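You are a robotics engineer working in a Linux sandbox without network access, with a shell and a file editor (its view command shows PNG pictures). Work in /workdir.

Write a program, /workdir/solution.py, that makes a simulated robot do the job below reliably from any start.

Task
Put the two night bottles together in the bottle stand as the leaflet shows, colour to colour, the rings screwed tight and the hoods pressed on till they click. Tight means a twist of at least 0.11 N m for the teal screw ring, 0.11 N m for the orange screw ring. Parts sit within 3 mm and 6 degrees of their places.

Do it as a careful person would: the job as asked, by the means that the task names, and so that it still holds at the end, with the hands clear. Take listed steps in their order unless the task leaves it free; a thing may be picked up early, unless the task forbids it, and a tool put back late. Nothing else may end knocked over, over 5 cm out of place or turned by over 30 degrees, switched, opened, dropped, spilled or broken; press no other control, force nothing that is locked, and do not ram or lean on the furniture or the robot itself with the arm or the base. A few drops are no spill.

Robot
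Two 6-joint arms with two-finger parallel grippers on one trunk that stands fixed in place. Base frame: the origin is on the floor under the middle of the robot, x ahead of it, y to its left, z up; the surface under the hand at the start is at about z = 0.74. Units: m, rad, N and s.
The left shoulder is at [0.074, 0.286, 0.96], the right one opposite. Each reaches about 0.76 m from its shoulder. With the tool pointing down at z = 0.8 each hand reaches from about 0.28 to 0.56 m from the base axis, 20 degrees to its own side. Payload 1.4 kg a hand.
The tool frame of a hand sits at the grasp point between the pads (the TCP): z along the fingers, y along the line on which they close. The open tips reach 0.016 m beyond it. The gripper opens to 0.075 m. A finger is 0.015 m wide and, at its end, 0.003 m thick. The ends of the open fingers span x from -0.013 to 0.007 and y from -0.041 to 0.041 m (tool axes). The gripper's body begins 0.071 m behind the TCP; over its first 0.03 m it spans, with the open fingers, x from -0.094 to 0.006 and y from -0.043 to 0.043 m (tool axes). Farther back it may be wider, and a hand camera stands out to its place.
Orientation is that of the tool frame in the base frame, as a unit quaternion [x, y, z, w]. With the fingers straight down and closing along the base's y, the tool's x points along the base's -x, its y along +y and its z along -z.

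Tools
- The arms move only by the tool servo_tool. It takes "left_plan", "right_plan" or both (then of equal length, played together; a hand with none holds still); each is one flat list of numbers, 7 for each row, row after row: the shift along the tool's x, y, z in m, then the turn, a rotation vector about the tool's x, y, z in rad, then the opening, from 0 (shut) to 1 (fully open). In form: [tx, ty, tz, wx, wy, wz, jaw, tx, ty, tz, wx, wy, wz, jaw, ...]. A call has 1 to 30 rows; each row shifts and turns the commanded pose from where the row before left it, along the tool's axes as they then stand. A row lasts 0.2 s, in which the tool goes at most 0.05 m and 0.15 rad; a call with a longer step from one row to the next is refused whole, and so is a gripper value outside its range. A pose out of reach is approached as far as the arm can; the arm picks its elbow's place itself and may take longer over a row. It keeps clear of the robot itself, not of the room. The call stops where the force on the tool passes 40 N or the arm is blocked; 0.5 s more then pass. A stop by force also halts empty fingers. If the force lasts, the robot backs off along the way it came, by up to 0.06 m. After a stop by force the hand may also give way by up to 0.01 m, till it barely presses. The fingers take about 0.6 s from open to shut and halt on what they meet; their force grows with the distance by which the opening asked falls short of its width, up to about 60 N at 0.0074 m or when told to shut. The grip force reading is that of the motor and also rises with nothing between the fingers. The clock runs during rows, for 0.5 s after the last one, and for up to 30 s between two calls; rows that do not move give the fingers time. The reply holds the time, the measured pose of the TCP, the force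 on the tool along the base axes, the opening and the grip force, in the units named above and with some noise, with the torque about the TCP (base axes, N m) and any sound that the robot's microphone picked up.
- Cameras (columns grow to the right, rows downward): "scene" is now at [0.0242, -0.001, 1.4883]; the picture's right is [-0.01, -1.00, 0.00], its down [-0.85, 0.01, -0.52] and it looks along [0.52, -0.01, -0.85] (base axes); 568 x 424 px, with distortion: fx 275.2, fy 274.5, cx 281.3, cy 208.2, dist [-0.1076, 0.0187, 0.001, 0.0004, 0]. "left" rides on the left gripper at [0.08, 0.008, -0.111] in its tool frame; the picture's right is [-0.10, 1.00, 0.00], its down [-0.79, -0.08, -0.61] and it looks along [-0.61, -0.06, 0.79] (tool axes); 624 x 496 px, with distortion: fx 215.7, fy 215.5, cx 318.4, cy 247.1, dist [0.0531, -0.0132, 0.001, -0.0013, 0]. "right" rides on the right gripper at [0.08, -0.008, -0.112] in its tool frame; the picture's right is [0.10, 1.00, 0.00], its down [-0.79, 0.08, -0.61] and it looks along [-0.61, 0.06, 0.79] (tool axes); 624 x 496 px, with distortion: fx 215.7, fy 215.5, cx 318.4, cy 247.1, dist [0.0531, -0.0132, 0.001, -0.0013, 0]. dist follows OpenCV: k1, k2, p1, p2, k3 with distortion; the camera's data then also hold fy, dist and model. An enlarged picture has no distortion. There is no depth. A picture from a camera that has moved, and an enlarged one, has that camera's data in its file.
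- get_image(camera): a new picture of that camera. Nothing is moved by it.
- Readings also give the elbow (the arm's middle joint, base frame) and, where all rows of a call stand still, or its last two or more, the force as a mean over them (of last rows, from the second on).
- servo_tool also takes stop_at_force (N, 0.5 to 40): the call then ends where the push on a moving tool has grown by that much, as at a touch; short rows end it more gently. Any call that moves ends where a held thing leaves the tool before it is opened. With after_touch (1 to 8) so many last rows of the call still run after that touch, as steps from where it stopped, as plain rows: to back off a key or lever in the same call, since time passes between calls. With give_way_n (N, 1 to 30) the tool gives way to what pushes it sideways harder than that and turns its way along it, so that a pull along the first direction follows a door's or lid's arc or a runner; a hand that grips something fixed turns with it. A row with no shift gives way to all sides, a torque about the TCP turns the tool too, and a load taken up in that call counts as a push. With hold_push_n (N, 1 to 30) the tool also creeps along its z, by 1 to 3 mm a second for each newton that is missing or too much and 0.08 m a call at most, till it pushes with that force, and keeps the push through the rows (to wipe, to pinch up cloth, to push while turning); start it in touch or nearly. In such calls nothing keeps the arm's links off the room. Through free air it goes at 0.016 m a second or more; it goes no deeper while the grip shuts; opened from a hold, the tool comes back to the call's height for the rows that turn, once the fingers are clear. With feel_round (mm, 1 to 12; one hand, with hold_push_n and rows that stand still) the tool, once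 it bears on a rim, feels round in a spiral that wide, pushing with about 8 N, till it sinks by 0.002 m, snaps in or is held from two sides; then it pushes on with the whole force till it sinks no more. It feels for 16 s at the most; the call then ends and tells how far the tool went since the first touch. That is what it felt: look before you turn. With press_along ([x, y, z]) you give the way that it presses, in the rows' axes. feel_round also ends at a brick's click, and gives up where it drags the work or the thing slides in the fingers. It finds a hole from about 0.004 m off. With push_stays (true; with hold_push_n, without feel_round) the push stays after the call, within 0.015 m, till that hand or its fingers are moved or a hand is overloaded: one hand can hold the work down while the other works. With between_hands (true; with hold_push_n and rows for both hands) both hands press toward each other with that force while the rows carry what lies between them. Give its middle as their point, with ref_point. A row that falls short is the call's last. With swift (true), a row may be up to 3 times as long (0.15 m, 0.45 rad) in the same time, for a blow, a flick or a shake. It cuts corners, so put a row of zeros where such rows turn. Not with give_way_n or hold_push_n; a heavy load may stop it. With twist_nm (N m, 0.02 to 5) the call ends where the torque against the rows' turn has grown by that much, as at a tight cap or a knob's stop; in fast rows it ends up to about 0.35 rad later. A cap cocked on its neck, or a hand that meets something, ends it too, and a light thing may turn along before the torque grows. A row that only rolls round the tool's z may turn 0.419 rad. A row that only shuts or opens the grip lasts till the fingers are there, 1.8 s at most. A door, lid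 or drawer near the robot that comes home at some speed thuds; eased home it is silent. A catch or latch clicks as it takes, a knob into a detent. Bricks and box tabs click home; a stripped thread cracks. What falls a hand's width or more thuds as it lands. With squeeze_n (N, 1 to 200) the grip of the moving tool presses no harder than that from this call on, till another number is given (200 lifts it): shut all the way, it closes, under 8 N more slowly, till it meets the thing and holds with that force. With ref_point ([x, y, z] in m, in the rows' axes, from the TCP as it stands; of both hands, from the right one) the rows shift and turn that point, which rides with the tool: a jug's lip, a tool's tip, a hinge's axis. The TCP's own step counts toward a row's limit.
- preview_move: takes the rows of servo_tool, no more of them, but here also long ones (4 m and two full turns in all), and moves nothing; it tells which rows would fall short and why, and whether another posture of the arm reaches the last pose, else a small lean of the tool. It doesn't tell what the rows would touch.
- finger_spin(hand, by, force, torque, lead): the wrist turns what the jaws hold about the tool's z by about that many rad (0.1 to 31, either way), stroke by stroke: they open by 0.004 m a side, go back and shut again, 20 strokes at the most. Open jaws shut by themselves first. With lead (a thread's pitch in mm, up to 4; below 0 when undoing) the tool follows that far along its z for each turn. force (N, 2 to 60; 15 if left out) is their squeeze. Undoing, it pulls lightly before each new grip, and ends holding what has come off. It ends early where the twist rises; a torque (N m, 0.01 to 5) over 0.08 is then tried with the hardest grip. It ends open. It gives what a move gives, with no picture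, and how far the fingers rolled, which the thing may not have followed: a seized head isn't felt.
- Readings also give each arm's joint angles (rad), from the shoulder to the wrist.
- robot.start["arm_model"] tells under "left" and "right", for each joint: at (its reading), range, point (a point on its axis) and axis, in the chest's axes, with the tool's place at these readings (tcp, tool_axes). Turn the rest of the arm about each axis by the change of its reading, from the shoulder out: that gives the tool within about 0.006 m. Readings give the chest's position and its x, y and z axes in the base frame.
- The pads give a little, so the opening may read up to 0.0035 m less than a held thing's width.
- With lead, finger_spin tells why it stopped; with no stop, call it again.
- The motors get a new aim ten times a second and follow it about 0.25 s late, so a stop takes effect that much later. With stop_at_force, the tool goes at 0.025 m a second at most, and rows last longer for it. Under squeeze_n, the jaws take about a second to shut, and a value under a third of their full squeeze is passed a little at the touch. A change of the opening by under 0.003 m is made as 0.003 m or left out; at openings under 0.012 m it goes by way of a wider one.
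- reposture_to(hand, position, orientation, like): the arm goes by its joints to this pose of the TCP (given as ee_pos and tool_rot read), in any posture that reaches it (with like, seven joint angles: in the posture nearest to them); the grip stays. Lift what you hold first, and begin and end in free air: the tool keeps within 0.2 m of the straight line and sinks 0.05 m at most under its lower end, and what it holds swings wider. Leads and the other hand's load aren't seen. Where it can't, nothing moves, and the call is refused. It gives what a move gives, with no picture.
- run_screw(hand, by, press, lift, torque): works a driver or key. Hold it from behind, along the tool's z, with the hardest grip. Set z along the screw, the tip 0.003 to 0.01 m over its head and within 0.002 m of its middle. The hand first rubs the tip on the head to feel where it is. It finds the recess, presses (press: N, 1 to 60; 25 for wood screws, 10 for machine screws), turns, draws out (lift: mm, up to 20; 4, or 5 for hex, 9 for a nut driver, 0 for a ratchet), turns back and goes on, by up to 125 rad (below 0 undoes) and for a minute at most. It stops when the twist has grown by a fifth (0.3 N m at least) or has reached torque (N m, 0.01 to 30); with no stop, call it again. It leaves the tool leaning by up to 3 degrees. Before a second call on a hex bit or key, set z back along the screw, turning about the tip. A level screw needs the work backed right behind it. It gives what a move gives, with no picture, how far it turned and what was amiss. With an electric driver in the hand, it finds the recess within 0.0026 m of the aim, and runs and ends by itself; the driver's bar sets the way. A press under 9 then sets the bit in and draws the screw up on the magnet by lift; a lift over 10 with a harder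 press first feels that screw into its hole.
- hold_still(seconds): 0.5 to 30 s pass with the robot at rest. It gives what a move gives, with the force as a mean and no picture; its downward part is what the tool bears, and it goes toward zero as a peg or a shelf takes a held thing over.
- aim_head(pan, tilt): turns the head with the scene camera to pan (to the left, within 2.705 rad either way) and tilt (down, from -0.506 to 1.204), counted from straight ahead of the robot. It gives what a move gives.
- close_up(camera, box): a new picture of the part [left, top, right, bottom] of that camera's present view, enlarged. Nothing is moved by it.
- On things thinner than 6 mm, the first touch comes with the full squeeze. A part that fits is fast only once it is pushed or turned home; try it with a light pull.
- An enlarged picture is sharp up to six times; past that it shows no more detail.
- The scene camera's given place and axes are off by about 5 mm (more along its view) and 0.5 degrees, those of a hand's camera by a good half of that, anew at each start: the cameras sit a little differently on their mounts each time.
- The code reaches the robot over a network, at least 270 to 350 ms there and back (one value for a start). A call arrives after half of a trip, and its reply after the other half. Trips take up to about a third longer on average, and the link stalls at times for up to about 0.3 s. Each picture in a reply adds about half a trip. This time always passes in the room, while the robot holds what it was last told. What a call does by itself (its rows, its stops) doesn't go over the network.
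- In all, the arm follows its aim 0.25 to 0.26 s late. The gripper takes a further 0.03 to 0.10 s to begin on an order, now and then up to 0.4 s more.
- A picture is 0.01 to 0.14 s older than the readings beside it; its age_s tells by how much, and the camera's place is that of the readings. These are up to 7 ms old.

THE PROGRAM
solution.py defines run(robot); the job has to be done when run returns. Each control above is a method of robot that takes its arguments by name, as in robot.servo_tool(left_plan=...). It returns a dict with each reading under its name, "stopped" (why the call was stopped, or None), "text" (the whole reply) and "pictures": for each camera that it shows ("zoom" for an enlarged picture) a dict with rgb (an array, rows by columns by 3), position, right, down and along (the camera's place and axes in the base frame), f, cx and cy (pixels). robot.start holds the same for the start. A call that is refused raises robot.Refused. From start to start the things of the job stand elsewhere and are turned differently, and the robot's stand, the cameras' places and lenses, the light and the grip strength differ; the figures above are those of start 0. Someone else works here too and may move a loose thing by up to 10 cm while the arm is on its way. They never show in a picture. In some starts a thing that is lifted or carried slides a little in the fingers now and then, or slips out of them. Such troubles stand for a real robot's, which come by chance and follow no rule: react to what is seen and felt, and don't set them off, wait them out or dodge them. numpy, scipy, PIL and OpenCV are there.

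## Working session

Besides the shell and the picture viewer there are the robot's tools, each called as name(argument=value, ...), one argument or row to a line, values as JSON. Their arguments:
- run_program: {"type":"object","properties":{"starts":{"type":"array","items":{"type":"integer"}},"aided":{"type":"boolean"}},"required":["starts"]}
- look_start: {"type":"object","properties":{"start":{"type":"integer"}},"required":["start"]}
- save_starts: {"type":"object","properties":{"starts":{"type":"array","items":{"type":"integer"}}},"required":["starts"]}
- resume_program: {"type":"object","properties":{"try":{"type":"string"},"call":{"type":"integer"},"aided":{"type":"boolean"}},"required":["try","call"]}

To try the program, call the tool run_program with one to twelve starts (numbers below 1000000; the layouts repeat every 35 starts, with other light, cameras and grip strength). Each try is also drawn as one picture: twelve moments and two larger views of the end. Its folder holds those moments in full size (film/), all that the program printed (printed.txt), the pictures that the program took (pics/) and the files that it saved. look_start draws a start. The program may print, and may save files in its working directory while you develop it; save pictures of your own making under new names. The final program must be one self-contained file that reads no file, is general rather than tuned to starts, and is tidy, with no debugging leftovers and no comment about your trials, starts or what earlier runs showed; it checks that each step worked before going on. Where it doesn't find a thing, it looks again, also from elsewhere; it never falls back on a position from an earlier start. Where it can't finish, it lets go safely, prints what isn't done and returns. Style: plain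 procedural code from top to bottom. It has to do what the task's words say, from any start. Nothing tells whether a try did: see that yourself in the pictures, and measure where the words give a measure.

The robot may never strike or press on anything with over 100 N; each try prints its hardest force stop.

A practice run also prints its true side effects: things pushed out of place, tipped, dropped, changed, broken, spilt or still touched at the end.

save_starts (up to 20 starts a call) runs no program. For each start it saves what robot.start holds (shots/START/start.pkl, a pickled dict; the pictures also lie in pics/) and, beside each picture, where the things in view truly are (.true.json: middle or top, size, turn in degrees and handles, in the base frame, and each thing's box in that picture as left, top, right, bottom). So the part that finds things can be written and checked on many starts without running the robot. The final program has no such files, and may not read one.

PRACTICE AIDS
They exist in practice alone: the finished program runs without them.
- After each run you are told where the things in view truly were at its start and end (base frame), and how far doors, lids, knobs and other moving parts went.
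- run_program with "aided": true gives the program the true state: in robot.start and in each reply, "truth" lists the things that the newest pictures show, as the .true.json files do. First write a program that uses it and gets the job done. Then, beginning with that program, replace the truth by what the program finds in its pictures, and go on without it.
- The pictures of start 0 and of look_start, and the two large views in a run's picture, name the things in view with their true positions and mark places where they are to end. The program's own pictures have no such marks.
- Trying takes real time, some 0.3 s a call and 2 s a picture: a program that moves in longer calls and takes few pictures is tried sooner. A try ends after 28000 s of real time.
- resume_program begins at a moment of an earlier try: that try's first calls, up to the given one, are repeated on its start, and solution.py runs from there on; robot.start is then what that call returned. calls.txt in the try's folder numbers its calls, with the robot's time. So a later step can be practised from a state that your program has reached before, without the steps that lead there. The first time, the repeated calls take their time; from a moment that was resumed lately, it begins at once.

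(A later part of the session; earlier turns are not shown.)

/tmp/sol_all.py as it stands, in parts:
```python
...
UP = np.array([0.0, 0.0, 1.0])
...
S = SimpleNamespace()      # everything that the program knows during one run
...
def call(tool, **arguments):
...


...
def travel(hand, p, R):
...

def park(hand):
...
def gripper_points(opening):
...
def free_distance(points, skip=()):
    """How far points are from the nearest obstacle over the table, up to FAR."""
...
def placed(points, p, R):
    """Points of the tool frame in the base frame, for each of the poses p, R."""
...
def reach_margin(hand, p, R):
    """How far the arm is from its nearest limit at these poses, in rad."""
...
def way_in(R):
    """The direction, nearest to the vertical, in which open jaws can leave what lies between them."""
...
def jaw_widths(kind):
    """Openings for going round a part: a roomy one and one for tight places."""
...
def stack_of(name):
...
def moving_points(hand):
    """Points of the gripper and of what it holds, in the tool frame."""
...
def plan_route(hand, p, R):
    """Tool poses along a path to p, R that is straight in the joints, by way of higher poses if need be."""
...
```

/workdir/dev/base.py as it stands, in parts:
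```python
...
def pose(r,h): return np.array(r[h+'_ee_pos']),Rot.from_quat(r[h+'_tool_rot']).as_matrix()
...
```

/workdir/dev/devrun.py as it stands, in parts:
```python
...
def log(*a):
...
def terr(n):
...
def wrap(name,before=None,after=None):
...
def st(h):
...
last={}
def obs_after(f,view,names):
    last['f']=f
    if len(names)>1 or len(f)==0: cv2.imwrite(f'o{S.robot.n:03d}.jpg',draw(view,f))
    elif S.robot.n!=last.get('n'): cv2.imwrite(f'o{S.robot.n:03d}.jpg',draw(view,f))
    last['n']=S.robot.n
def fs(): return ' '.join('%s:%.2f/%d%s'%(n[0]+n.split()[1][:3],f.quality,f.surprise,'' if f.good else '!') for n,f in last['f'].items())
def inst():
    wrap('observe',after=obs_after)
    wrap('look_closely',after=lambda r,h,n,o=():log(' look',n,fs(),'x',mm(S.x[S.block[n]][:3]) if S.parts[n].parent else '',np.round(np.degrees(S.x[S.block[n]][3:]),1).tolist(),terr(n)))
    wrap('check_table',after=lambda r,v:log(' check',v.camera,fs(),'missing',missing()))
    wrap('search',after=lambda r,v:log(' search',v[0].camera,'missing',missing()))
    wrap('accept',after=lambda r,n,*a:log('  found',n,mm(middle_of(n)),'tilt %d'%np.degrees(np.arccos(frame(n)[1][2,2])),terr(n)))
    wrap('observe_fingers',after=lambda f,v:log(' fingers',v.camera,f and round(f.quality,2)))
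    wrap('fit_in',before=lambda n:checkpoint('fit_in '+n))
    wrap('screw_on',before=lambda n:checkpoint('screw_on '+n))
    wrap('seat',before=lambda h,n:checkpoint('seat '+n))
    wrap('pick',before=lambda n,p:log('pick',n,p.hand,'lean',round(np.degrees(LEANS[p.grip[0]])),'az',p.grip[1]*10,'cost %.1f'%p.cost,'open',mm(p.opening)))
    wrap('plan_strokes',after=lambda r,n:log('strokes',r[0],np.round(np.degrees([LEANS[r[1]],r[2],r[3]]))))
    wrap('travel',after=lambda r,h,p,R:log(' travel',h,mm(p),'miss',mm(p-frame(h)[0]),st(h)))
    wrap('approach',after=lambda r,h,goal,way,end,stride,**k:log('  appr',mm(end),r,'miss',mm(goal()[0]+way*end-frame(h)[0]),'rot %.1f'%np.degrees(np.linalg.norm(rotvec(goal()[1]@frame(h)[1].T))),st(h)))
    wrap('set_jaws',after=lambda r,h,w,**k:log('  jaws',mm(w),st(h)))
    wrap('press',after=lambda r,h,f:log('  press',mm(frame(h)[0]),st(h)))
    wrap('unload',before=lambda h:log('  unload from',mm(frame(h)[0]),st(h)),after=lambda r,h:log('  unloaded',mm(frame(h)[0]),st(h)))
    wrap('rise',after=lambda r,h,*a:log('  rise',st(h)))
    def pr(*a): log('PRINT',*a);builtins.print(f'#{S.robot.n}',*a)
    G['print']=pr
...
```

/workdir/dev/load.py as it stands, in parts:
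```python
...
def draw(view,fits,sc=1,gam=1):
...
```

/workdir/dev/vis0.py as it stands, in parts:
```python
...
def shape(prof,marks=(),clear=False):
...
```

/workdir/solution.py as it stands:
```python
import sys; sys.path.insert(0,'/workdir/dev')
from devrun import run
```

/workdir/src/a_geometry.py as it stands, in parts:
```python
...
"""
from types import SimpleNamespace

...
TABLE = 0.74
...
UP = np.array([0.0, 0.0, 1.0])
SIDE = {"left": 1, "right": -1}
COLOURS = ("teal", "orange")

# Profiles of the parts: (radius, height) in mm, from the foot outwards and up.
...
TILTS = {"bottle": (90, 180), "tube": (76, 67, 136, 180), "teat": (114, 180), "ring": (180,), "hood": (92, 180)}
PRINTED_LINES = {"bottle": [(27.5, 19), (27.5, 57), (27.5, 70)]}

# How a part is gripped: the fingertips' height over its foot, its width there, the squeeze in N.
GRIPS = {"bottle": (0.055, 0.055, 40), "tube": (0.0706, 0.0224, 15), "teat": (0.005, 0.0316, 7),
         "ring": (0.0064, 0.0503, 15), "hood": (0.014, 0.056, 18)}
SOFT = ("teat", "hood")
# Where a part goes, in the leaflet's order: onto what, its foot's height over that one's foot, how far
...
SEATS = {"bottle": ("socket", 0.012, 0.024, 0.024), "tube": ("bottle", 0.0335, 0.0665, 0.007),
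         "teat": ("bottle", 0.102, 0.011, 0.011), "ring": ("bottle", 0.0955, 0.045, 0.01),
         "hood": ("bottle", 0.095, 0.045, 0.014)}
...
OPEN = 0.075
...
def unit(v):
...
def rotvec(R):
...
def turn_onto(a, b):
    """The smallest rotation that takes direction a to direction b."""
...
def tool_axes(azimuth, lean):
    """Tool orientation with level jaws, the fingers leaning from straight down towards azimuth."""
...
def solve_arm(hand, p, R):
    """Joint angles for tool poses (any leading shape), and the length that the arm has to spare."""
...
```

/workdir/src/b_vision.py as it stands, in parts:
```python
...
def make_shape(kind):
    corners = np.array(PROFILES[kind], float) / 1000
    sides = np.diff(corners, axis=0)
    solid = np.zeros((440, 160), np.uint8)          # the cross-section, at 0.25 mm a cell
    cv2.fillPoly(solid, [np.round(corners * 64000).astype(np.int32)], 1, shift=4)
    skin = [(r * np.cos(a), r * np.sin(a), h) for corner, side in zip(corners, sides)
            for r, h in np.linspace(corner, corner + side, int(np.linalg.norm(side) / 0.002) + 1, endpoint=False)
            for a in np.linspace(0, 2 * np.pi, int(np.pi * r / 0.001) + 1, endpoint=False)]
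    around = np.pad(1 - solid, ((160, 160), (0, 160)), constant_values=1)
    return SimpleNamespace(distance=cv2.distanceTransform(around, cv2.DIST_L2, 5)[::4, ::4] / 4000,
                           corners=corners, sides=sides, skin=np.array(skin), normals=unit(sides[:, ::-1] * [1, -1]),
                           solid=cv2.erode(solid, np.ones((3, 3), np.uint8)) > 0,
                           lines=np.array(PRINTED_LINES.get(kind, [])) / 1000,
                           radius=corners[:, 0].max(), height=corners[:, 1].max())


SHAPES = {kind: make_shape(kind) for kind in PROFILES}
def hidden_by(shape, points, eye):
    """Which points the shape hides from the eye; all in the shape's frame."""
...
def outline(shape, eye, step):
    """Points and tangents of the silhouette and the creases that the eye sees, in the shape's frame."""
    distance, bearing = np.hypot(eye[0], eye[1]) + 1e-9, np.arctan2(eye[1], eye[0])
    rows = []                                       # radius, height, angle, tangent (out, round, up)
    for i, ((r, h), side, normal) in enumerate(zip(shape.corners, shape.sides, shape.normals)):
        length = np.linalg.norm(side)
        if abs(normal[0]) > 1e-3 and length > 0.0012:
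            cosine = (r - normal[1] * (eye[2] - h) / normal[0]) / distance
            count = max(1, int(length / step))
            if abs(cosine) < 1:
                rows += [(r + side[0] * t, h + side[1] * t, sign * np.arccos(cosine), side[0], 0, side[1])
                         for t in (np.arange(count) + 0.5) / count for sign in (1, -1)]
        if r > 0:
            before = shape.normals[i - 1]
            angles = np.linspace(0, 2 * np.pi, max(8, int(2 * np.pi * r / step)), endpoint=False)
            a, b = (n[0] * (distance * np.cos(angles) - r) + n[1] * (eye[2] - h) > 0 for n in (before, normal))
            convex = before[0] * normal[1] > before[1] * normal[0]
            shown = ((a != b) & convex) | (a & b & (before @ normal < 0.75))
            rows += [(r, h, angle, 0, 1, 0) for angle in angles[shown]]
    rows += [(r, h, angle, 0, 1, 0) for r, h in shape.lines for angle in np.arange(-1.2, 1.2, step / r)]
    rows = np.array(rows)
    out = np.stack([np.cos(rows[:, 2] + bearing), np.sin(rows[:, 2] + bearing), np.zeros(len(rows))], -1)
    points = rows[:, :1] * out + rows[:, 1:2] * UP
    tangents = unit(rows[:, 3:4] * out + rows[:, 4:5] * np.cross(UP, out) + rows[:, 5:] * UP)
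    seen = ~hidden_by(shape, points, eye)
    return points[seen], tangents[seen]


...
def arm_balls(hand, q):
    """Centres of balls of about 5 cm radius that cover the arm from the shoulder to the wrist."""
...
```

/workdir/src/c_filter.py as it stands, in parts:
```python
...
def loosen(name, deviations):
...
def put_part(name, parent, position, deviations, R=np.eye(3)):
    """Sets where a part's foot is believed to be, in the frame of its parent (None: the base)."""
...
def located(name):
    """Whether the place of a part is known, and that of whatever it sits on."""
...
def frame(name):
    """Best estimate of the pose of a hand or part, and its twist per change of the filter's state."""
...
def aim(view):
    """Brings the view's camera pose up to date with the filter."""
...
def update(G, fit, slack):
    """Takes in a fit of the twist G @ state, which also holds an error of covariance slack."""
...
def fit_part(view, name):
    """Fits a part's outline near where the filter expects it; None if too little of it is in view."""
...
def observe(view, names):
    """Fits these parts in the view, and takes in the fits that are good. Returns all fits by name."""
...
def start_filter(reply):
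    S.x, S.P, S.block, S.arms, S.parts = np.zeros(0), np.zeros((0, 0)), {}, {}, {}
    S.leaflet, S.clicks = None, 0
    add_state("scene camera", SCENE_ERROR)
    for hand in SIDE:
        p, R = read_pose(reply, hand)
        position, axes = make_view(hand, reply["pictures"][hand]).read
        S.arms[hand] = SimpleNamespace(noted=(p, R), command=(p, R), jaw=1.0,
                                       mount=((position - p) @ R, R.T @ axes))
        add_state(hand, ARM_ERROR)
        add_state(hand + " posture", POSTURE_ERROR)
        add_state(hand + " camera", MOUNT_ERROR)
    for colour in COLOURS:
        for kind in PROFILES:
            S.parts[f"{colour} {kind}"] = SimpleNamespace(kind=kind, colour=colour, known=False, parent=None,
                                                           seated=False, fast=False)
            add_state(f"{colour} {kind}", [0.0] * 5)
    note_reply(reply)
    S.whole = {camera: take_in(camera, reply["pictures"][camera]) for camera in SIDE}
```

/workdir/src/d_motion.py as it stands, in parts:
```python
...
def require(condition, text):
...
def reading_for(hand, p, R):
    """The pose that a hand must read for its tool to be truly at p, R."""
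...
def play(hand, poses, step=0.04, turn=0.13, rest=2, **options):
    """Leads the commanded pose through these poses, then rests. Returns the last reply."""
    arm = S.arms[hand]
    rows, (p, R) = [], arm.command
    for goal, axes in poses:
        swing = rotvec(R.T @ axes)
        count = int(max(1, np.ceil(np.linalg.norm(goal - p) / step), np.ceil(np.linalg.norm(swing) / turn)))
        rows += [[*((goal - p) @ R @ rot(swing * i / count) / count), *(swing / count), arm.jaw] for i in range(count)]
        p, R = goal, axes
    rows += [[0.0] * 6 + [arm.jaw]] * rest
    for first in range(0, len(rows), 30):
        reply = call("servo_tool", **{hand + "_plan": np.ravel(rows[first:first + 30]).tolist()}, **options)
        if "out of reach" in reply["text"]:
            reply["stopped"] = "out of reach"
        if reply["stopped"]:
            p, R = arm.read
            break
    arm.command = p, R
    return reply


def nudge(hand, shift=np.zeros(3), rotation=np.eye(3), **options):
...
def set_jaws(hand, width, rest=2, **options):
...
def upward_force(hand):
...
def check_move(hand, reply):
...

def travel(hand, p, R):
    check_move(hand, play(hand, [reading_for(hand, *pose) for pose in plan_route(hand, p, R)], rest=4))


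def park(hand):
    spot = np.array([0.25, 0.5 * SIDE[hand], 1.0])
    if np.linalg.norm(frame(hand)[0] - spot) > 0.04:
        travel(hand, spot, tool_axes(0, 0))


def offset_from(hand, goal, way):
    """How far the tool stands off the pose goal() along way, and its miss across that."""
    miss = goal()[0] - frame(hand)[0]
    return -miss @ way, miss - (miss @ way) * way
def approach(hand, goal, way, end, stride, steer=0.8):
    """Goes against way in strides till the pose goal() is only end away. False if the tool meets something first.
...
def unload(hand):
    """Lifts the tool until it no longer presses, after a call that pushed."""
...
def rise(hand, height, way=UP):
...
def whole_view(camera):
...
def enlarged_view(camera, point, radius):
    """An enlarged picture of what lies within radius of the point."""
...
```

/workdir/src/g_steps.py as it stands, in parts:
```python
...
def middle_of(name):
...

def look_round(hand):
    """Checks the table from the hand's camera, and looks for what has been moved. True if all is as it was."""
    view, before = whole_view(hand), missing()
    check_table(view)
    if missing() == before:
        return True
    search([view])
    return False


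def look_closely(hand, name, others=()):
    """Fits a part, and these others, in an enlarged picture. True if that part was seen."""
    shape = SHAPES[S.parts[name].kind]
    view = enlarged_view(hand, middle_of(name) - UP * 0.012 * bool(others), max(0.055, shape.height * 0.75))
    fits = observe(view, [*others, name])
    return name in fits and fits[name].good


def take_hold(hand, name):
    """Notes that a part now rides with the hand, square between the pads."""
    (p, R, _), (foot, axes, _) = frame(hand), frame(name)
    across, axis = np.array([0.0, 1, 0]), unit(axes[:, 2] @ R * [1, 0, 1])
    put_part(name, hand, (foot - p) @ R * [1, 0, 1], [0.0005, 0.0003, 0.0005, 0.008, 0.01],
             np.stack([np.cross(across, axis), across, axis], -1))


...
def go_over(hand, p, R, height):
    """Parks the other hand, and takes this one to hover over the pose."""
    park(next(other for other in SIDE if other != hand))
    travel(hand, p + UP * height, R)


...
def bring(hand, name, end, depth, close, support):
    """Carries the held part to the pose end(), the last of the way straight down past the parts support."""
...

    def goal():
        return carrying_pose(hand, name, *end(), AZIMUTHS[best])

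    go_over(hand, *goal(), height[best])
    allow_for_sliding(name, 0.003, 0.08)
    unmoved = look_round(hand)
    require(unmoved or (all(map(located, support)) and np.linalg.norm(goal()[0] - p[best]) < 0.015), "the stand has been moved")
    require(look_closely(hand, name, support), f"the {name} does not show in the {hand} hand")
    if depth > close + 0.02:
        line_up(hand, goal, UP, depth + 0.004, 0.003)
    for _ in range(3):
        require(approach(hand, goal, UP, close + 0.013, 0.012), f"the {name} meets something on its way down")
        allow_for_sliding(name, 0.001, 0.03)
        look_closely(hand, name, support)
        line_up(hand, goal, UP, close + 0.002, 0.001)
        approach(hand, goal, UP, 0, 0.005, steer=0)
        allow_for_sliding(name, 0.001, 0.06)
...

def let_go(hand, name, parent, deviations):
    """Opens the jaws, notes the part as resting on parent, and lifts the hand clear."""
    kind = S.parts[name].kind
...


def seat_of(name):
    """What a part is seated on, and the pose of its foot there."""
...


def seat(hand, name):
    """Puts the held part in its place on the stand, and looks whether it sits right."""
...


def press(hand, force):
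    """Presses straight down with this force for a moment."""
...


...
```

```bash
cd /workdir && grep -v "check left\|check right\|unloaded\|rise" runs/022_start23/log.txt | cut -c1-175 | sed -n '/seat orange hood/,/#666/p' | head -30; echo; grep -v "check left\|check right\|unloaded\|rise" runs/022_start6/log.txt | cut -c1-175 | sed -n '/seat teal hood/,/#560/p' | head -24
```

```text
#620 CHECKPOINT seat orange hood t 1324.9 cpu 28
#621  travel right [462.9, -5.8, 938.3] miss [10.9, 0.6, 6.0] F [5.4, 4.4, 1.4] T [-0.02, 0.06, 0.06] o 0.0509/14.1
#623  look orange hood orin:0.63/2 ohoo:0.56/2 x [5.9, 0.0, 34.5] [-0.3, 1.2] true [449, -3, 926] t3 est-true [5.4, 1.1, -1.5]
#624   appr 49.0 True miss [2.1, -0.8, 0.0] rot 0.9 F [6.6, 5.2, 1.4] T [-0.03, 0.04, 0.07] o 0.0509/14.0
#626   appr 27.0 True miss [0.7, -0.1, -0.1] rot 0.2 F [7.1, 4.8, 1.0] T [-0.03, 0.08, 0.06] o 0.056/21.2
#627  look orange hood orin:0.69/1 ohoo:0.59/1 x [6.4, 0.1, 33.9] [-0.4, 2.2] true [459, -7, 903] t1 est-true [6.4, 2.0, -1.5]
#632   appr 16.0 True miss [0.6, 1.2, 2.5] rot 0.4 F [4.2, 2.8, 0.9] T [-0.05, -0.01, 0.0] o 0.056/20.7
#637   appr 16.0 True miss [-0.7, -0.3, -0.1] rot 0.3 F [0.1, 0.1, 0.5] T [-0.07, 0.04, -0.06] o 0.056/21.3
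#642   appr 0 True miss [-0.4, -1.2, 1.5] rot 0.3 F [-1.9, -1.4, 1.1] T [-0.05, 0.01, -0.06] o 0.056/20.8
#643  look orange hood obot:0.60/1 orin:0.89/0 ohoo:0.54/1 x [6.3, 0.1, 33.8] [-0.4, 0.2] true [459, -5, 876] t1 est-true [5.8, 1.7, -1.6]
#644   TEXT heard: snap
#644   press [476.8, 5.7, 873.2] F [-1.5, -1.6, 17.8] T [0.13, -0.1, 0.06] o 0.0557/18.4
#644   unload from [476.8, 5.7, 873.2] F [-1.5, -1.6, 17.8] T [0.13, -0.1, 0.06] o 0.0557/18.4
#648   jaws 69.0 F [-0.9, -0.7, 1.6] T [0.07, -0.08, 0.03] o 0.0691/0.0
#650  look orange hood otea:0.18/12! orin:0.29/1! ohoo:0.41/4 x [18.4, 14.9, 87.0] [-0.7, 0.4] true [461, -6, 874] t0 est-true [20.2, 15.1, -8.1]
#650 PRINT the orange hood sits askew
#650 CHECKPOINT fit_in orange hood t 1384.6 cpu 29
#650 pick orange hood right lean 20 az 40 cost 1.0 open 75.0
#651  travel right [478.6, 6.9, 919.8] miss [13.2, 7.6, 10.1] F [6.0, 4.1, 0.4] T [0.02, 0.09, 0.03] o 0.0749/0.1
#652   appr 45.0 True miss [10.9, 7.5, 5.4] rot 2.2 F [6.0, 4.1, 0.4] T [0.02, 0.09, 0.03] o 0.0749/0.1
#653  look orange hood ohoo:0.41/1 x [17.0, 16.8, 86.5] [-2.9, 0.8] true [461, -6, 874] t0 est-true [18.6, 16.1, -8.5]
#656   appr 22.0 True miss [-3.5, -1.3, 1.0] rot 0.8 F [-5.8, -4.5, -1.2] T [0.05, -0.07, 0.0] o 0.0749/0.1
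#657  look orange hood ohoo:0.43/0 x [16.9, 16.6, 86.6] [-3.1, 1.0] true [461, -6, 874] t0 est-true [18.6, 15.9, -8.5]
#659   appr 8.0 True miss [1.6, 0.9, 0.2] rot 0.3 F [-0.1, -0.4, 1.8] T [-0.01, 0.07, 0.07] o 0.0749/0.1
#661   appr 0 True miss [-0.3, 0.6, 1.8] rot 0.2 F [1.9, 0.9, 1.0] T [0.0, 0.06, 0.02] o 0.0749/0.1
#662   jaws 0 F [2.6, 1.6, 1.2] T [-0.01, 0.06, 0.04] o 0.055/15.1
#663 CHECKPOINT seat orange hood t 1410.8 cpu 29
#664  travel right [462.8, -7.8, 936.4] miss [8.8, 8.0, 9.6] F [0.6, 0.8, -2.1] T [-0.02, -0.07, -0.04] o 0.055/15.5
#666  look orange hood orin:0.24/4! ohoo:0.30/5! x [14.2, -0.4, 32.7] [0.2, 7.4] true [438, -26, 934] t6 est-true [15.4, 11.6, -15.9]
#667 CHECKPOINT seat orange hood t 1416.8 cpu 30

#529 CHECKPOINT seat teal hood t 1091.9 cpu 24
#530  travel left [336.5, -111.8, 938.1] miss [-2.2, 2.5, -0.4] F [-4.3, 6.1, -2.0] T [-0.04, -0.02, -0.06] o 0.0506/14.8
#532  look teal hood ttea:0.48/0 trin:0.63/2 thoo:0.60/0 x [8.1, -0.1, 30.5] [0.1, 1.6] true [333, -116, 935] t1 est-true [6.2, 1.3, -2.1]
#535   appr 49.0 True miss [-0.5, -1.9, 1.8] rot 0.7 F [3.5, -5.3, 1.3] T [0.04, 0.05, -0.01] o 0.0506/14.6
#538   appr 27.0 True miss [0.7, -0.6, 2.0] rot 0.2 F [3.1, -4.9, 1.1] T [0.06, 0.04, 0.03] o 0.056/19.0
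#539  look teal hood trin:0.87/1 thoo:0.53/0 x [8.6, -0.1, 30.1] [0.2, 2.5] true [332, -113, 900] t0 est-true [5.4, 1.1, -1.8]
#541   appr 16.0 True miss [-0.4, -0.8, 0.1] rot 0.6 F [4.3, -6.4, 0.4] T [0.07, 0.02, -0.04] o 0.056/19.1
#547   appr 0 True miss [-0.6, 1.2, -0.6] rot 0.5 F [-0.6, 0.4, 1.9] T [0.08, 0.06, 0.02] o 0.056/19.5
#548  look teal hood tbot:0.58/0 trin:0.81/1 thoo:0.56/0 x [8.7, -0.1, 30.1] [0.2, 2.7] true [332, -116, 877] t2 est-true [5.2, 0.3, -1.9]
#549   TEXT heard: snap
#549   press [340.8, -122.2, 858.5] F [-1.3, 1.8, 14.9] T [0.03, 0.01, 0.04] o 0.0553/15.6
#549   unload from [340.8, -122.2, 858.5] F [-1.3, 1.8, 14.9] T [0.03, 0.01, 0.04] o 0.0553/15.6
#552   jaws 69.0 F [-1.8, 2.7, 1.4] T [-0.03, -0.05, 0.01] o 0.0691/0.0
#554  look teal hood tbot:0.52/0 ttea:0.08/4! trin:0.30/0! thoo:0.36/7 x [4.9, -13.2, 78.8] [1.9, -1.1] true [332, -116, 874] t0 est-true [8.5, -12.1, -16.0]
#554 PRINT the teal hood sits askew
#555 CHECKPOINT fit_in teal hood t 1140.0 cpu 26
#555 pick teal hood right lean 0 az 30 cost 0.5 open 75.0
#556  travel left [250.0, 500.0, 1000.0] miss [11.8, -4.2, 3.6] F [3.2, 2.7, 1.4] T [0.0, -0.02, 0.04] o 0.0691/0.1
#557  travel right [340.9, -127.7, 911.1] miss [0.5, 0.1, -1.5] F [-0.5, -0.5, 1.5] T [0.02, 0.03, 0.02] o 0.0745/0.0
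#559   appr 45.0 True miss [-5.0, 1.2, 2.4] rot 0.7 F [4.2, 2.2, 0.2] T [-0.06, 0.02, -0.01] o 0.0745/0.1
#560  look teal hood thoo:0.30/1! x [-3.8, -14.1, 78.5] [2.5, -0.6] true [332, -116, 874] t0 est-true [-2.0, -13.3, -16.2]
```

```bash
cd /workdir && python3 dev/mont.py /tmp/m.png 3 0.75 runs/022_start23/o{565,577,593,599,303,390}.jpg
```

```text
(no output)
```

View /tmp/m.png

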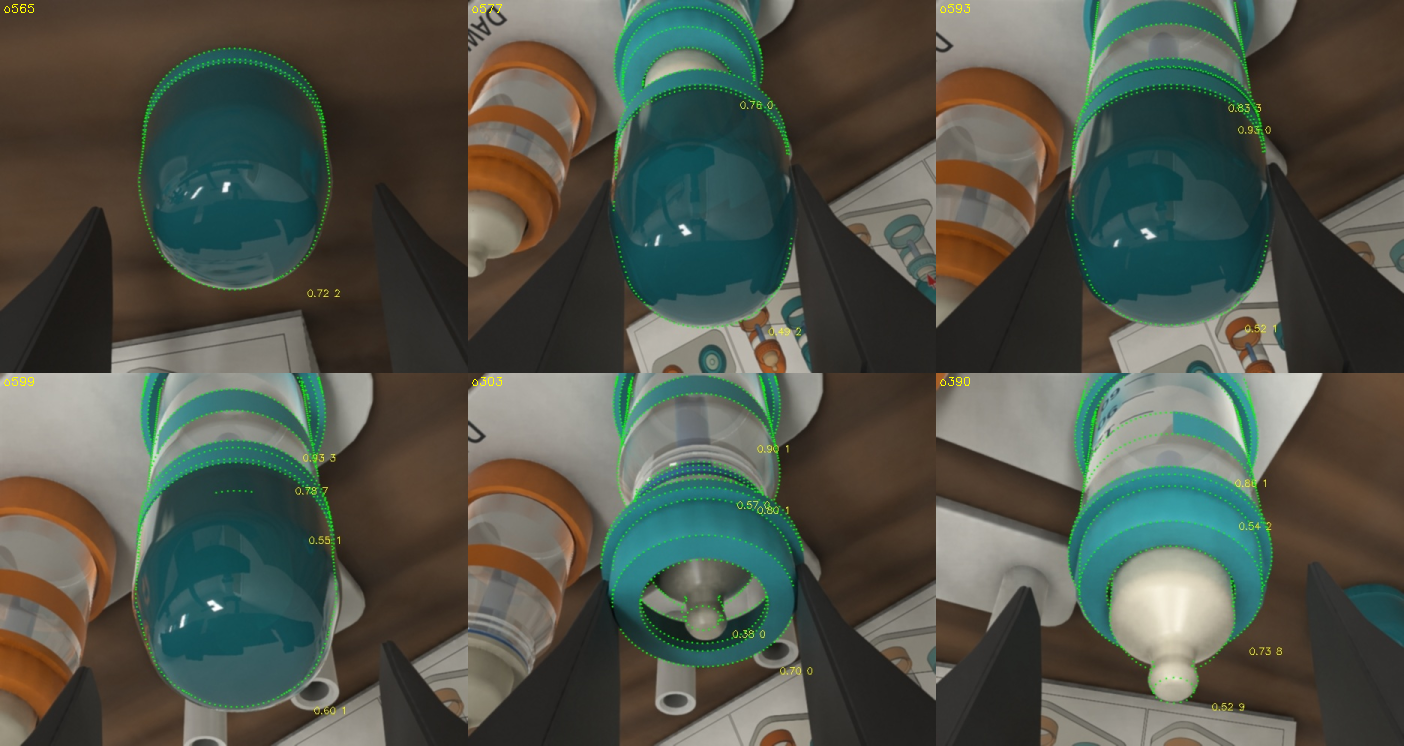

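```bash
cd /workdir && cat > dev/fric0.py <<'EOF'
from load import *
mm=lambda v:np.round(np.asarray(v)*1000,1).tolist()
def run(robot):
    S.robot=robot;start_filter(robot.start)
    park('right')
    a=S.arms['left']
    def show(tag): print(tag,S.reply['time_s'],mm(a.command[0]-a.read[0]),mm(rotvec(a.command[1]@a.read[1].T)))
    def sync(dz=0):
        p,R=a.read;p=p+UP*dz
        try:
            r=call('reposture_to',hand='left',position=p.tolist(),orientation=Rotation.from_matrix(R).as_quat().tolist(),like=S.reply['left_joint angles'])
            print([l for l in r['text'].split('\n') if not l.startswith(('left_','right_','chest','head'))])
            a.command=p,R
        except robot.Refused as e: print('refused',e)
    show('start')
    for k in range(2):
      for p,az,l in (((.40,-.1,.95),-.7,.35),((.25,.5,1.),0,0),((.55,.1,.93),-.4,.5),((.25,.5,1.),0,0)):
        if k: sync();show(' sync')
        travel('left',np.array(p),tool_axes(az,l));show('travel')
EOF
printf "import sys; sys.path.insert(0,'/workdir/dev')\nfrom fric0 import run\n" > solution.py
```

```text
(no output)
```

run_program(
  starts=[6],
  aided=true,
)

```text
start 6: the program ran to its end; ended at 59 s after 16 calls; force stops 0; side effects: none; picture: runs/023_start6/film.png
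truly, at the start (base frame, m): bottle stand middle [0.335, -0.059, 0.758], turned 94.0 degrees; teal wide bottle middle [0.491, 0.241, 0.79], turned -48.0 degrees; vent tube middle [0.478, 0.069, 0.779], turned -115.0 degrees; wide teat middle [0.407, 0.168, 0.759], turned -179.0 degrees; orange wide bottle middle [0.468, -0.18, 0.79], turned 3.0 degrees; vent tube middle [0.384, -0.259, 0.779], turned 138.0 degrees; wide teat middle [0.596, -0.344, 0.759], turned 55.0 degrees; teal screw ring middle [0.544, 0.332, 0.748], turned 0.0 degrees; teal bottle hood middle [0.268, 0.271, 0.767], turned -89.0 degrees; orange screw ring middle [0.445, -0.286, 0.748], turned 44.0 degrees; orange bottle hood middle [0.619, -0.248, 0.767], turned 152.0 degrees
truly, at the end (base frame, m): bottle stand middle [0.335, -0.059, 0.758], turned 94.0 degrees; teal wide bottle middle [0.491, 0.241, 0.79], turned -48.0 degrees; vent tube middle [0.478, 0.069, 0.779], turned -115.0 degrees; wide teat middle [0.407, 0.168, 0.759], turned -179.0 degrees; orange wide bottle middle [0.468, -0.18, 0.79], turned 3.0 degrees; vent tube middle [0.384, -0.259, 0.779], turned 138.0 degrees; wide teat middle [0.596, -0.344, 0.759], turned 55.0 degrees; teal screw ring middle [0.544, 0.332, 0.748], turned 0.0 degrees; teal bottle hood middle [0.268, 0.271, 0.767], turned -89.0 degrees; orange screw ring middle [0.445, -0.286, 0.748], turned 44.0 degrees; orange bottle hood middle [0.619, -0.248, 0.767], turned 152.0 degrees
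start 2.1 [0.1, -0.1, 0.0] [0.0, 0.0, 0.0]
travel 8.6 [0.4, -0.1, -0.7] [11.6, 3.7, 7.0]
travel 16.6 [1.3, -2.0, -0.6] [-4.0, -2.0, -6.0]
travel 22.1 [2.6, -0.2, -1.9] [-3.8, -6.3, 8.7]
travel 27.5 [-0.4, -1.8, -0.3] [-2.0, -2.0, -8.0]
['time_s: 28.6']
 sync 28.6 [-0.1, -0.2, 0.1] [-2.0, -2.0, 0.0]
travel 36.6 [-0.4, -0.3, -1.4] [12.1, 8.1, 13.0]
['time_s: 37.7']
 sync 37.7 [1.4, -1.3, 3.4] [-10.8, -11.1, 1.1]
travel 46.1 [-1.2, 0.7, 1.2] [-4.0, -6.0, -4.0]
['time_s: 47.2']
 sync 47.2 [-0.1, -0.3, 0.1] [0.0, 0.0, 0.0]
travel 52.7 [2.4, -1.1, 1.5] [-2.9, -4.0, 7.1]
['time_s: 53.7']
 sync 53.7 [-0.1, 0.2, -1.1] [0.8, 3.8, -0.2]
travel 59.1 [-0.8, -1.1, 0.6] [-4.0, -2.0, -8.0]
```

```bash
cd /workdir && cat > dev/ed.py <<'EOF'
def sub(f,a,b):
    f='/workdir/'+f;s=open(f).read();assert s.count(a)==1,(f,a,s.count(a));open(f,'w').write(s.replace(a,b))
def between(f,a,b,new):
    f='/workdir/'+f;s=open(f).read();i=s.index(a);j=s.index(b,i+1) if b else len(s);open(f,'w').write(s[:i]+new+s[j:])
EOF
cd dev && python3 - <<'EOF'
from ed import *
d='src/d_motion.py';g='src/g_steps.py'
sub(d,'''    arm.command = p, R
    return reply
''','''    arm.command = p, R
    arm.astray |= bool(reply["stopped"]) or "hold_push_n" in options
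    return reply
''')
between(d,'def travel(','def park(','''def travel(hand, p, R):
    """Moves a hand through free air. If its commanded pose is not known exactly, that is set anew first."""
    arm = S.arms[hand]
    arm.watching = False
    if arm.astray:
        arm.command, arm.astray = arm.read, False
        with suppress(S.robot.Refused):
            call("reposture_to", hand=hand, position=arm.read[0].tolist(), like=S.reply[hand + "_joint angles"],
                 orientation=Rotation.from_matrix(arm.read[1]).as_quat().tolist())
    check_move(hand, play(hand, [reading_for(hand, *pose) for pose in plan_route(hand, p, R)], rest=4))


''')
sub('src/a_geometry.py','from types import','from contextlib import suppress\nfrom types import')
sub('src/a_geometry.py','''SIDE = {"left": 1, "right": -1}
''','''SIDE = {"left": 1, "right": -1}
OTHER = {"left": "right", "right": "left"}
''')
sub('src/a_geometry.py','"bottle": (0.055, 0.055, 40)','"bottle": (0.055, 0.055, 25)')
sub('src/a_geometry.py','"ring": (0.0064, 0.0503, 15)','"ring": (0.0073, 0.0503, 15)')
sub('src/a_geometry.py','SOFT = ("teat", "hood")','SOFT = ("bottle", "teat", "hood")')
sub('src/a_geometry.py','''PRINTED_LINES =''','''CLEAR_ABOVE = {"bottle": 80}        # the glass neck's rim is too faint beside its thread to be of use
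PRINTED_LINES =''')
sub('src/b_vision.py','''lines=np.array(PRINTED_LINES.get(kind, [])) / 1000,''','''lines=np.array(PRINTED_LINES.get(kind, [])) / 1000, clear=CLEAR_ABOVE.get(kind, 999) / 1000,''')
sub('src/b_vision.py','''        if r > 0:
''','''        if r > 0 and h < shape.clear:
''')
sub('src/c_filter.py','command=(p, R), jaw=1.0,','command=(p, R), jaw=1.0, astray=False, watching=False,')
between(g,'def look_closely(','def take_hold(','''def watch(hand, name):
    """Takes the idle hand to where its camera sees the work on a part across the view of the working hand."""
    eye, work = OTHER[hand], middle_of(name) * [1, 1, 0] + UP * (TABLE + 0.1)
    own = unit(work - aim(S.whole[hand]).p)
    busy = np.vstack([arm_balls(hand, S.arms[hand].joints), placed(moving_points(hand)[::9], *frame(hand)[:2])])
    marks = work + np.array([(x, y, z) for x in (-1, 1) for y in (-1, 1) for z in (-3, -1.5, 0, 1)]) * 0.02
    others = [(S.parts[n].kind, *frame(n)[:2]) for n in S.parts
              if located(n) and np.linalg.norm((middle_of(n) - work)[:2]) > 0.04]
    stations = []
    for bearing in SIDE[hand] * np.radians(np.arange(20, 161, 10)):
        for distance in (0.26, 0.33, 0.42):
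            p = work + [-distance * np.cos(bearing), -distance * np.sin(bearing), 0.1]
            R = tool_axes(bearing, 0.6)
            body = np.vstack([arm_balls(eye, solve_arm(eye, p, R)[0]), placed(gripper_points(OPEN)[::9], p, R)])
            if reach_margin(eye, p, R) > 0.15 and free_distance(body[6:]).min() > 0.025 \\
                    and np.linalg.norm(body[:, None] - busy, axis=-1).min() > 0.17:
                camera = p + R @ S.arms[eye].mount[0]
                hidden = np.any([hidden_by(SHAPES[kind], (marks - at) @ axes, (camera - at) @ axes)
                                 for kind, at, axes in others], axis=0)
                stations.append((np.linalg.norm(np.cross(own, unit(work - camera))) - distance - hidden.mean(), p, R))
    if stations:
        S.arms[eye].jaw = 1.0
        travel(eye, *max(stations, key=lambda station: station[0])[1:])
        observe(whole_view(eye), [n for n in S.parts if S.parts[n].parent is None])
        S.arms[eye].watching = True


def close_views(hand, name):
    """Enlarged pictures of a part, from the working hand and from the other one if it watches."""
    middle = middle_of(name)
    views = [enlarged_view(hand, middle - UP * 0.01, max(0.055, SHAPES[S.parts[name].kind].height * 0.75))]
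    if S.arms[OTHER[hand]].watching:
        half = (middle[2] - TABLE) / 2
        views.append(enlarged_view(OTHER[hand], middle - UP * (half - 0.02), half + 0.025))
    return views


def look_closely(hand, name, others=()):
    """Fits a part, and these others, in enlarged pictures. True if that part was seen."""
    fits = [observe(view, [*others, name]).get(name) for view in close_views(hand, name)]
    return any(fit and fit.good for fit in fits)


''')
sub(g,'park(next(other for other in SIDE if other != hand))','park(OTHER[hand])')
sub(g,'''    require(look_closely(hand, name, support), f"the {name} does not show in the {hand} hand")
''','''    watch(hand, name)
    require(look_closely(hand, name, support), f"the {name} does not show in the {hand} hand")
''')
between(g,'def let_go(','def seat_of(','''def unsettle(name, shift, swing):
    """A part that was let go may have shifted, and tipped about the place where it was held."""
    block, height = S.block[name], GRIPS[S.parts[name].kind][0]
    loosen(name, [shift] * 3 + [0, 0])
    for tipping in np.array([[0, height, 0, 1, 0], [-height, 0, 0, 0, 1]]) * swing:
        S.P[block, block] += np.outer(tipping, tipping)


def let_go(hand, name, parent):
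    """Opens the jaws, notes the part as resting on parent, and lifts the hand clear."""
    kind = S.parts[name].kind
    unload(hand)
    (foot, axes, _), (p, R, _) = frame(name), frame(parent)
    set_jaws(hand, jaw_widths(kind)[1] + 0.004, rest=4)
    put_part(name, parent, (foot - p) @ R, [0.0] * 5, R.T @ turn_onto(UP, axes[:, 2]))
    rise(hand, 0.05, way_in(frame(hand)[1]))


''')
between(g,'def seat(','def press(','''def sits_right(hand, name, support):
    """Looks whether a part that was let go fits the pictures best in its place, or in some other pose."""
    kind = S.parts[name].kind
    base, height = seat_of(name)[0], SEATS[kind][1]
    views = close_views(hand, name)
    for view in views:
        observe(view, support)
    before, trials = (S.x.copy(), S.P.copy()), []
    for shift, swing in ((0.0007, 0.01), (0.002, 0.07), (0.004, 0.2)):
        S.x, S.P = before[0].copy(), before[1].copy()
        put_part(name, base, UP * height, [0.0] * 5)
        unsettle(name, shift, swing)
        for view in views[::-1] + views[::-1]:
            observe(view, [name])
        fits = [fit for fit in (fit_part(view, name) for view in views) if fit]
        trials.append((np.mean([fit.quality for fit in fits] or [0]) - 0.25 * swing, S.x, S.P))
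    quality, S.x, S.P = max(trials, key=lambda trial: trial[0])
    S.parts[name].known = quality > 0.27
    require(S.parts[name].known, f"the {name} does not show in its place")
    foot, axes, _ = frame(name)
    miss = foot + (axes[:, 2] - UP) * GRIPS[kind][0] - seat_of(name)[1]
    return np.linalg.norm(miss[:2]) < 0.003 and miss[2] < 0.0025 and axes[2, 2] > np.cos(0.08)


def press_home(hand):
    """Presses the held hood down, harder and harder, till it clicks."""
    set_jaws(hand, 0, squeeze_n=45)
    for _ in range(10):
        if S.clicks or upward_force(hand) > 32:
            break
        nudge(hand, -UP * 0.003, step=0.001, rest=3)


def seat(hand, name):
    """Puts the held part in its place on the stand, and looks whether it sits right."""
    kind, colour = S.parts[name].kind, S.parts[name].colour
    _, height, depth, close = SEATS[kind]
    base, support = seat_of(name)[0], [f"{colour} socket", *stack_of(name)]
    loosen(f"{colour} socket", [0.001, 0.001, 0, 0, 0])
    S.clicks = 0
    bring(hand, name, lambda: seat_of(name)[1:], depth, close, support)
    if kind == "hood":
        press_home(hand)
    let_go(hand, name, base)
    loosen(f"{colour} socket", [0.0007, 0.0007, 0, 0, 0])
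    require(sits_right(hand, name, support), f"the {name} sits askew")
    require(kind != "hood" or S.clicks, f"the {name} did not click")
    S.parts[name].seated, S.parts[name].fast = True, kind != "ring"
    if kind == "teat":
        put_part(name, base, np.r_[S.x[S.block[name]][:2], height], [0.0007, 0.0007, 0.0003, 0.005, 0.005])
    else:
        put_part(name, base, UP * height, [0.0003, 0.0003, 0.001 if kind == "ring" else 0.0002, 0.002, 0.002])


''')
sub(g,'''    look_round(hand)
    approach(hand, goal, UP, 0.012, 0.013)
''','''    look_round(hand)
    watch(hand, name)
    approach(hand, goal, UP, 0.012, 0.013)
''')
r='dev/devrun.py'
sub(r,"    wrap('check_table'","""    wrap('close_views',after=lambda r,h,n:last.update(views=r,fits=[]))
    wrap('look_closely',after=lambda r,h,n,o=():cal(n))
    wrap('sits_right',after=lambda r,h,n,o:(cal(n),log(' sits',r,n,fs(),'x',mm(S.x[S.block[n]][:3]),np.round(np.degrees(S.x[S.block[n]][3:]),1).tolist(),terr(n))))
    wrap('watch',after=lambda r,h,n:log(' watch',S.arms[OTHER[h]].watching))
    wrap('press_home',after=lambda r,h:log('  pressed',mm(frame(h)[0]),st(h),S.clicks))
    wrap('check_table'""")
between(r,'def obs_after','def inst','''def obs_after(f,view,names):
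    last['f']=f
    if not hasattr(view,'tag'): view.tag=S.robot.n if not any(v is view for v in last.get('views',[])) else S.robot.n-len(last['views'])+1+[v is view for v in last['views']].index(True);view.fits={}
    view.fits.update(f);cv2.imwrite(f'o{view.tag:03d}.jpg',draw(view,view.fits))
def fs(views=None):
    F=[getattr(v,'fits',{}) for v in last['views']] if views is None else [last['f']]
    return ' | '.join(' '.join('%s:%.2f/%d%s'%(n[0]+n.split()[1][:3],f.quality,f.surprise,'' if f.good else '!') for n,f in fits.items()) for fits in F)
def state():
    d={k:v for k,v in S.__dict__.items() if k not in('robot','whole')}
    d['reply']={k:v for k,v in d['reply'].items() if k!='pictures'}
    return d
def cal(n):
    if os.path.exists('/workdir/dev/CAL'):
        V=[{k:(x.astype(np.float16) if k=='rgb' else x) for k,x in v.__dict__.items() if k not in('gx','gy','fits')} for v in last['views']]
        pickle.dump((n,state(),V,S.robot.truth),open(f'cal_{S.robot.n:03d}.pkl','wb'))
''')
sub(r,"log(' check',v.camera,fs(),","log(' check',v.camera,fs(1),")
EOF
touch CAL; python3 -c "import devrun"; cd ..; printf "import sys; sys.path.insert(0,'/workdir/dev')\nfrom devrun import run\n" > solution.py; df -h /workdir | tail -1
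```

```text
/dev/vda        252G  2.6G   79G   4% /
```

run_program(
  starts=[1,2,3,4],
  aided=true,
)

```text
start 1: the program ran to its end; ended at 1655 s after 785 calls; force stops 0; side effects: none; picture: runs/024_start1/film.png
truly, at the start (base frame, m): bottle stand middle [0.366, 0.061, 0.758], turned -23.0 degrees; teal wide bottle middle [0.418, 0.22, 0.79], turned -102.0 degrees; vent tube middle [0.619, 0.217, 0.779], turned 24.0 degrees; wide teat middle [0.613, 0.296, 0.759], turned 34.0 degrees; orange wide bottle middle [0.617, -0.094, 0.79], turned 62.0 degrees; vent tube middle [0.543, -0.275, 0.779], turned -17.0 degrees; wide teat middle [0.351, -0.191, 0.759], turned -84.0 degrees; teal screw ring middle [0.524, 0.214, 0.748], turned 133.0 degrees; teal bottle hood middle [0.487, 0.312, 0.767], turned 102.0 degrees; orange screw ring middle [0.427, -0.088, 0.748], turned -176.0 degrees; orange bottle hood middle [0.435, -0.287, 0.767], turned 18.0 degrees; tube holder middle [0.57, 0.05, 0.777], turned -90.0 degrees
truly, at the end (base frame, m): bottle stand middle [0.366, 0.06, 0.758], turned -23.0 degrees; teal wide bottle middle [0.318, 0.087, 0.802], turned -161.0 degrees; vent tube middle [0.42, 0.044, 0.825], turned -28.0 degrees; wide teat middle [0.421, 0.044, 0.873], turned -51.0 degrees; orange wide bottle middle [0.42, 0.044, 0.802], turned 52.0 degrees; vent tube middle [0.318, 0.087, 0.825], turned 17.0 degrees; teal screw ring middle [0.318, 0.087, 0.852], turned -19.0 degrees; teal bottle hood middle [0.318, 0.087, 0.874], turned 63.0 degrees; orange screw ring middle [0.42, 0.044, 0.852], turned 74.0 degrees; orange bottle hood middle [0.42, 0.044, 0.874], turned 59.0 degrees
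#252 the right hand does not get to its place
#408 the jaws did not close on the teal ring as they should
#440 the jaws did not close on the teal ring as they should
#459 the jaws did not close on the teal ring as they should
#565 the jaws did not close on the orange ring as they should
#785 Both bottles are put together.

start 2: the program ran to its end; ended at 1234 s after 595 calls; force stops 0; side effects: none; picture: runs/024_start2/film.png
truly, at the start (base frame, m): bottle stand middle [0.504, 0.1, 0.758], turned -90.0 degrees; teal wide bottle middle [0.359, 0.05, 0.79], turned -119.0 degrees; vent tube middle [0.553, 0.385, 0.779], turned 108.0 degrees; wide teat middle [0.538, 0.479, 0.759], turned -91.0 degrees; orange wide bottle middle [0.533, -0.192, 0.79], turned -88.0 degrees; vent tube middle [0.555, 0.318, 0.779], turned 73.0 degrees; wide teat middle [0.424, -0.068, 0.759], turned -176.0 degrees; teal screw ring middle [0.374, 0.245, 0.748], turned 169.0 degrees; teal bottle hood middle [0.411, 0.342, 0.767], turned -174.0 degrees; orange screw ring middle [0.314, -0.036, 0.748], turned -103.0 degrees; orange bottle hood middle [0.489, -0.301, 0.767], turned 178.0 degrees; tube holder middle [0.62, 0.1, 0.777], turned -90.0 degrees
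truly, at the end (base frame, m): bottle stand middle [0.534, 0.116, 0.758], turned -111.0 degrees; teal wide bottle middle [0.56, 0.166, 0.802], turned -137.0 degrees; vent tube middle [0.469, -0.061, 0.762], turned -136.0 degrees; wide teat middle [0.505, -0.096, 0.767], turned 46.0 degrees; orange wide bottle middle [0.449, -0.044, 0.767], turned 47.0 degrees; vent tube middle [0.561, 0.166, 0.825], turned 20.0 degrees; wide teat middle [0.56, 0.167, 0.873], turned 173.0 degrees; teal screw ring middle [0.56, 0.166, 0.852], turned 30.0 degrees; teal bottle hood middle [0.411, 0.342, 0.767], turned -174.0 degrees; orange screw ring middle [0.488, -0.081, 0.768], turned 46.0 degrees; orange bottle hood middle [0.489, -0.301, 0.767], turned 178.0 degrees
#542 the orange ring does not show on its bottle
#556 the orange ring does not show on its bottle
#568 the orange ring does not show on its bottle
#581 the orange ring does not show on its bottle
#593 the orange ring does not show on its bottle
#595 Not done: orange ring, teal hood, orange hood

start 3: the program ran to its end; ended at 348 s after 178 calls; force stops 0; side effects: none; picture: runs/024_start3/film.png
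truly, at the start (base frame, m): bottle stand middle [0.38, -0.068, 0.758], turned 23.0 degrees; teal wide bottle middle [0.509, 0.087, 0.79], turned 64.0 degrees; vent tube middle [0.533, 0.225, 0.779], turned -131.0 degrees; wide teat middle [0.628, 0.099, 0.759], turned -141.0 degrees; orange wide bottle middle [0.631, -0.269, 0.79], turned -49.0 degrees; vent tube middle [0.381, -0.246, 0.779], turned -131.0 degrees; wide teat middle [0.494, -0.274, 0.759], turned -19.0 degrees; teal screw ring middle [0.337, 0.084, 0.748], turned 128.0 degrees; teal bottle hood middle [0.56, 0.341, 0.767], turned 74.0 degrees; orange screw ring middle [0.405, -0.205, 0.748], turned 90.0 degrees; orange bottle hood middle [0.579, -0.183, 0.767], turned -178.0 degrees; tube holder middle [0.62, -0.05, 0.777], turned -90.0 degrees
truly, at the end (base frame, m): bottle stand middle [0.38, -0.068, 0.758], turned 23.0 degrees; teal wide bottle middle [0.326, -0.083, 0.802], turned 45.0 degrees; vent tube middle [0.43, -0.04, 0.825], turned -161.0 degrees; wide teat middle [0.628, 0.099, 0.759], turned -141.0 degrees; orange wide bottle middle [0.43, -0.041, 0.802], turned 1.0 degrees; vent tube middle [0.286, -0.247, 0.779], turned -55.0 degrees; wide teat middle [0.494, -0.274, 0.759], turned -19.0 degrees; teal screw ring middle [0.337, 0.084, 0.748], turned 128.0 degrees; teal bottle hood middle [0.56, 0.341, 0.767], turned 74.0 degrees; orange screw ring middle [0.405, -0.205, 0.748], turned 90.0 degrees; orange bottle hood middle [0.579, -0.183, 0.767], turned -178.0 degrees
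#113 the teal tube is not where it was
#175 the teal tube can't be reached
#175 the teal tube can't be reached
#175 the teal tube can't be reached
#175 the teal tube can't be reached
#178 Not done: teal tube, teal teat, orange teat, teal ring, orange ring, teal hood, orange hood

start 4: the program ran to its end; ended at 1321 s after 645 calls; force stops 0; side effects: none; picture: runs/024_start4/film.png
truly, at the start (base frame, m): bottle stand middle [0.446, 0.119, 0.758], turned 25.0 degrees; teal wide bottle middle [0.662, 0.336, 0.79], turned -63.0 degrees; vent tube middle [0.498, 0.34, 0.779], turned 113.0 degrees; wide teat middle [0.667, 0.432, 0.759], turned 58.0 degrees; orange wide bottle middle [0.399, -0.078, 0.79], turned 81.0 degrees; vent tube middle [0.494, -0.102, 0.779], turned 78.0 degrees; wide teat middle [0.652, 0.013, 0.759], turned -14.0 degrees; teal screw ring middle [0.448, 0.43, 0.748], turned -158.0 degrees; teal bottle hood middle [0.279, 0.193, 0.767], turned 4.0 degrees; orange screw ring middle [0.609, -0.215, 0.748], turned 30.0 degrees; orange bottle hood middle [0.49, -0.023, 0.767], turned 81.0 degrees
truly, at the end (base frame, m): bottle stand middle [0.446, 0.118, 0.758], turned 25.0 degrees; teal wide bottle middle [0.394, 0.099, 0.802], turned -103.0 degrees; vent tube middle [0.495, 0.146, 0.825], turned 70.0 degrees; orange wide bottle middle [0.495, 0.147, 0.802], turned 97.0 degrees; vent tube middle [0.395, 0.099, 0.825], turned 87.0 degrees; wide teat middle [0.496, 0.146, 0.873], turned -21.0 degrees; teal screw ring middle [0.394, 0.099, 0.852], turned 51.0 degrees; teal bottle hood middle [0.394, 0.099, 0.874], turned 44.0 degrees; orange screw ring middle [0.495, 0.147, 0.852], turned -35.0 degrees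; orange bottle hood middle [0.495, 0.147, 0.874], turned 82.0 degrees
#645 Both bottles are put together.
```

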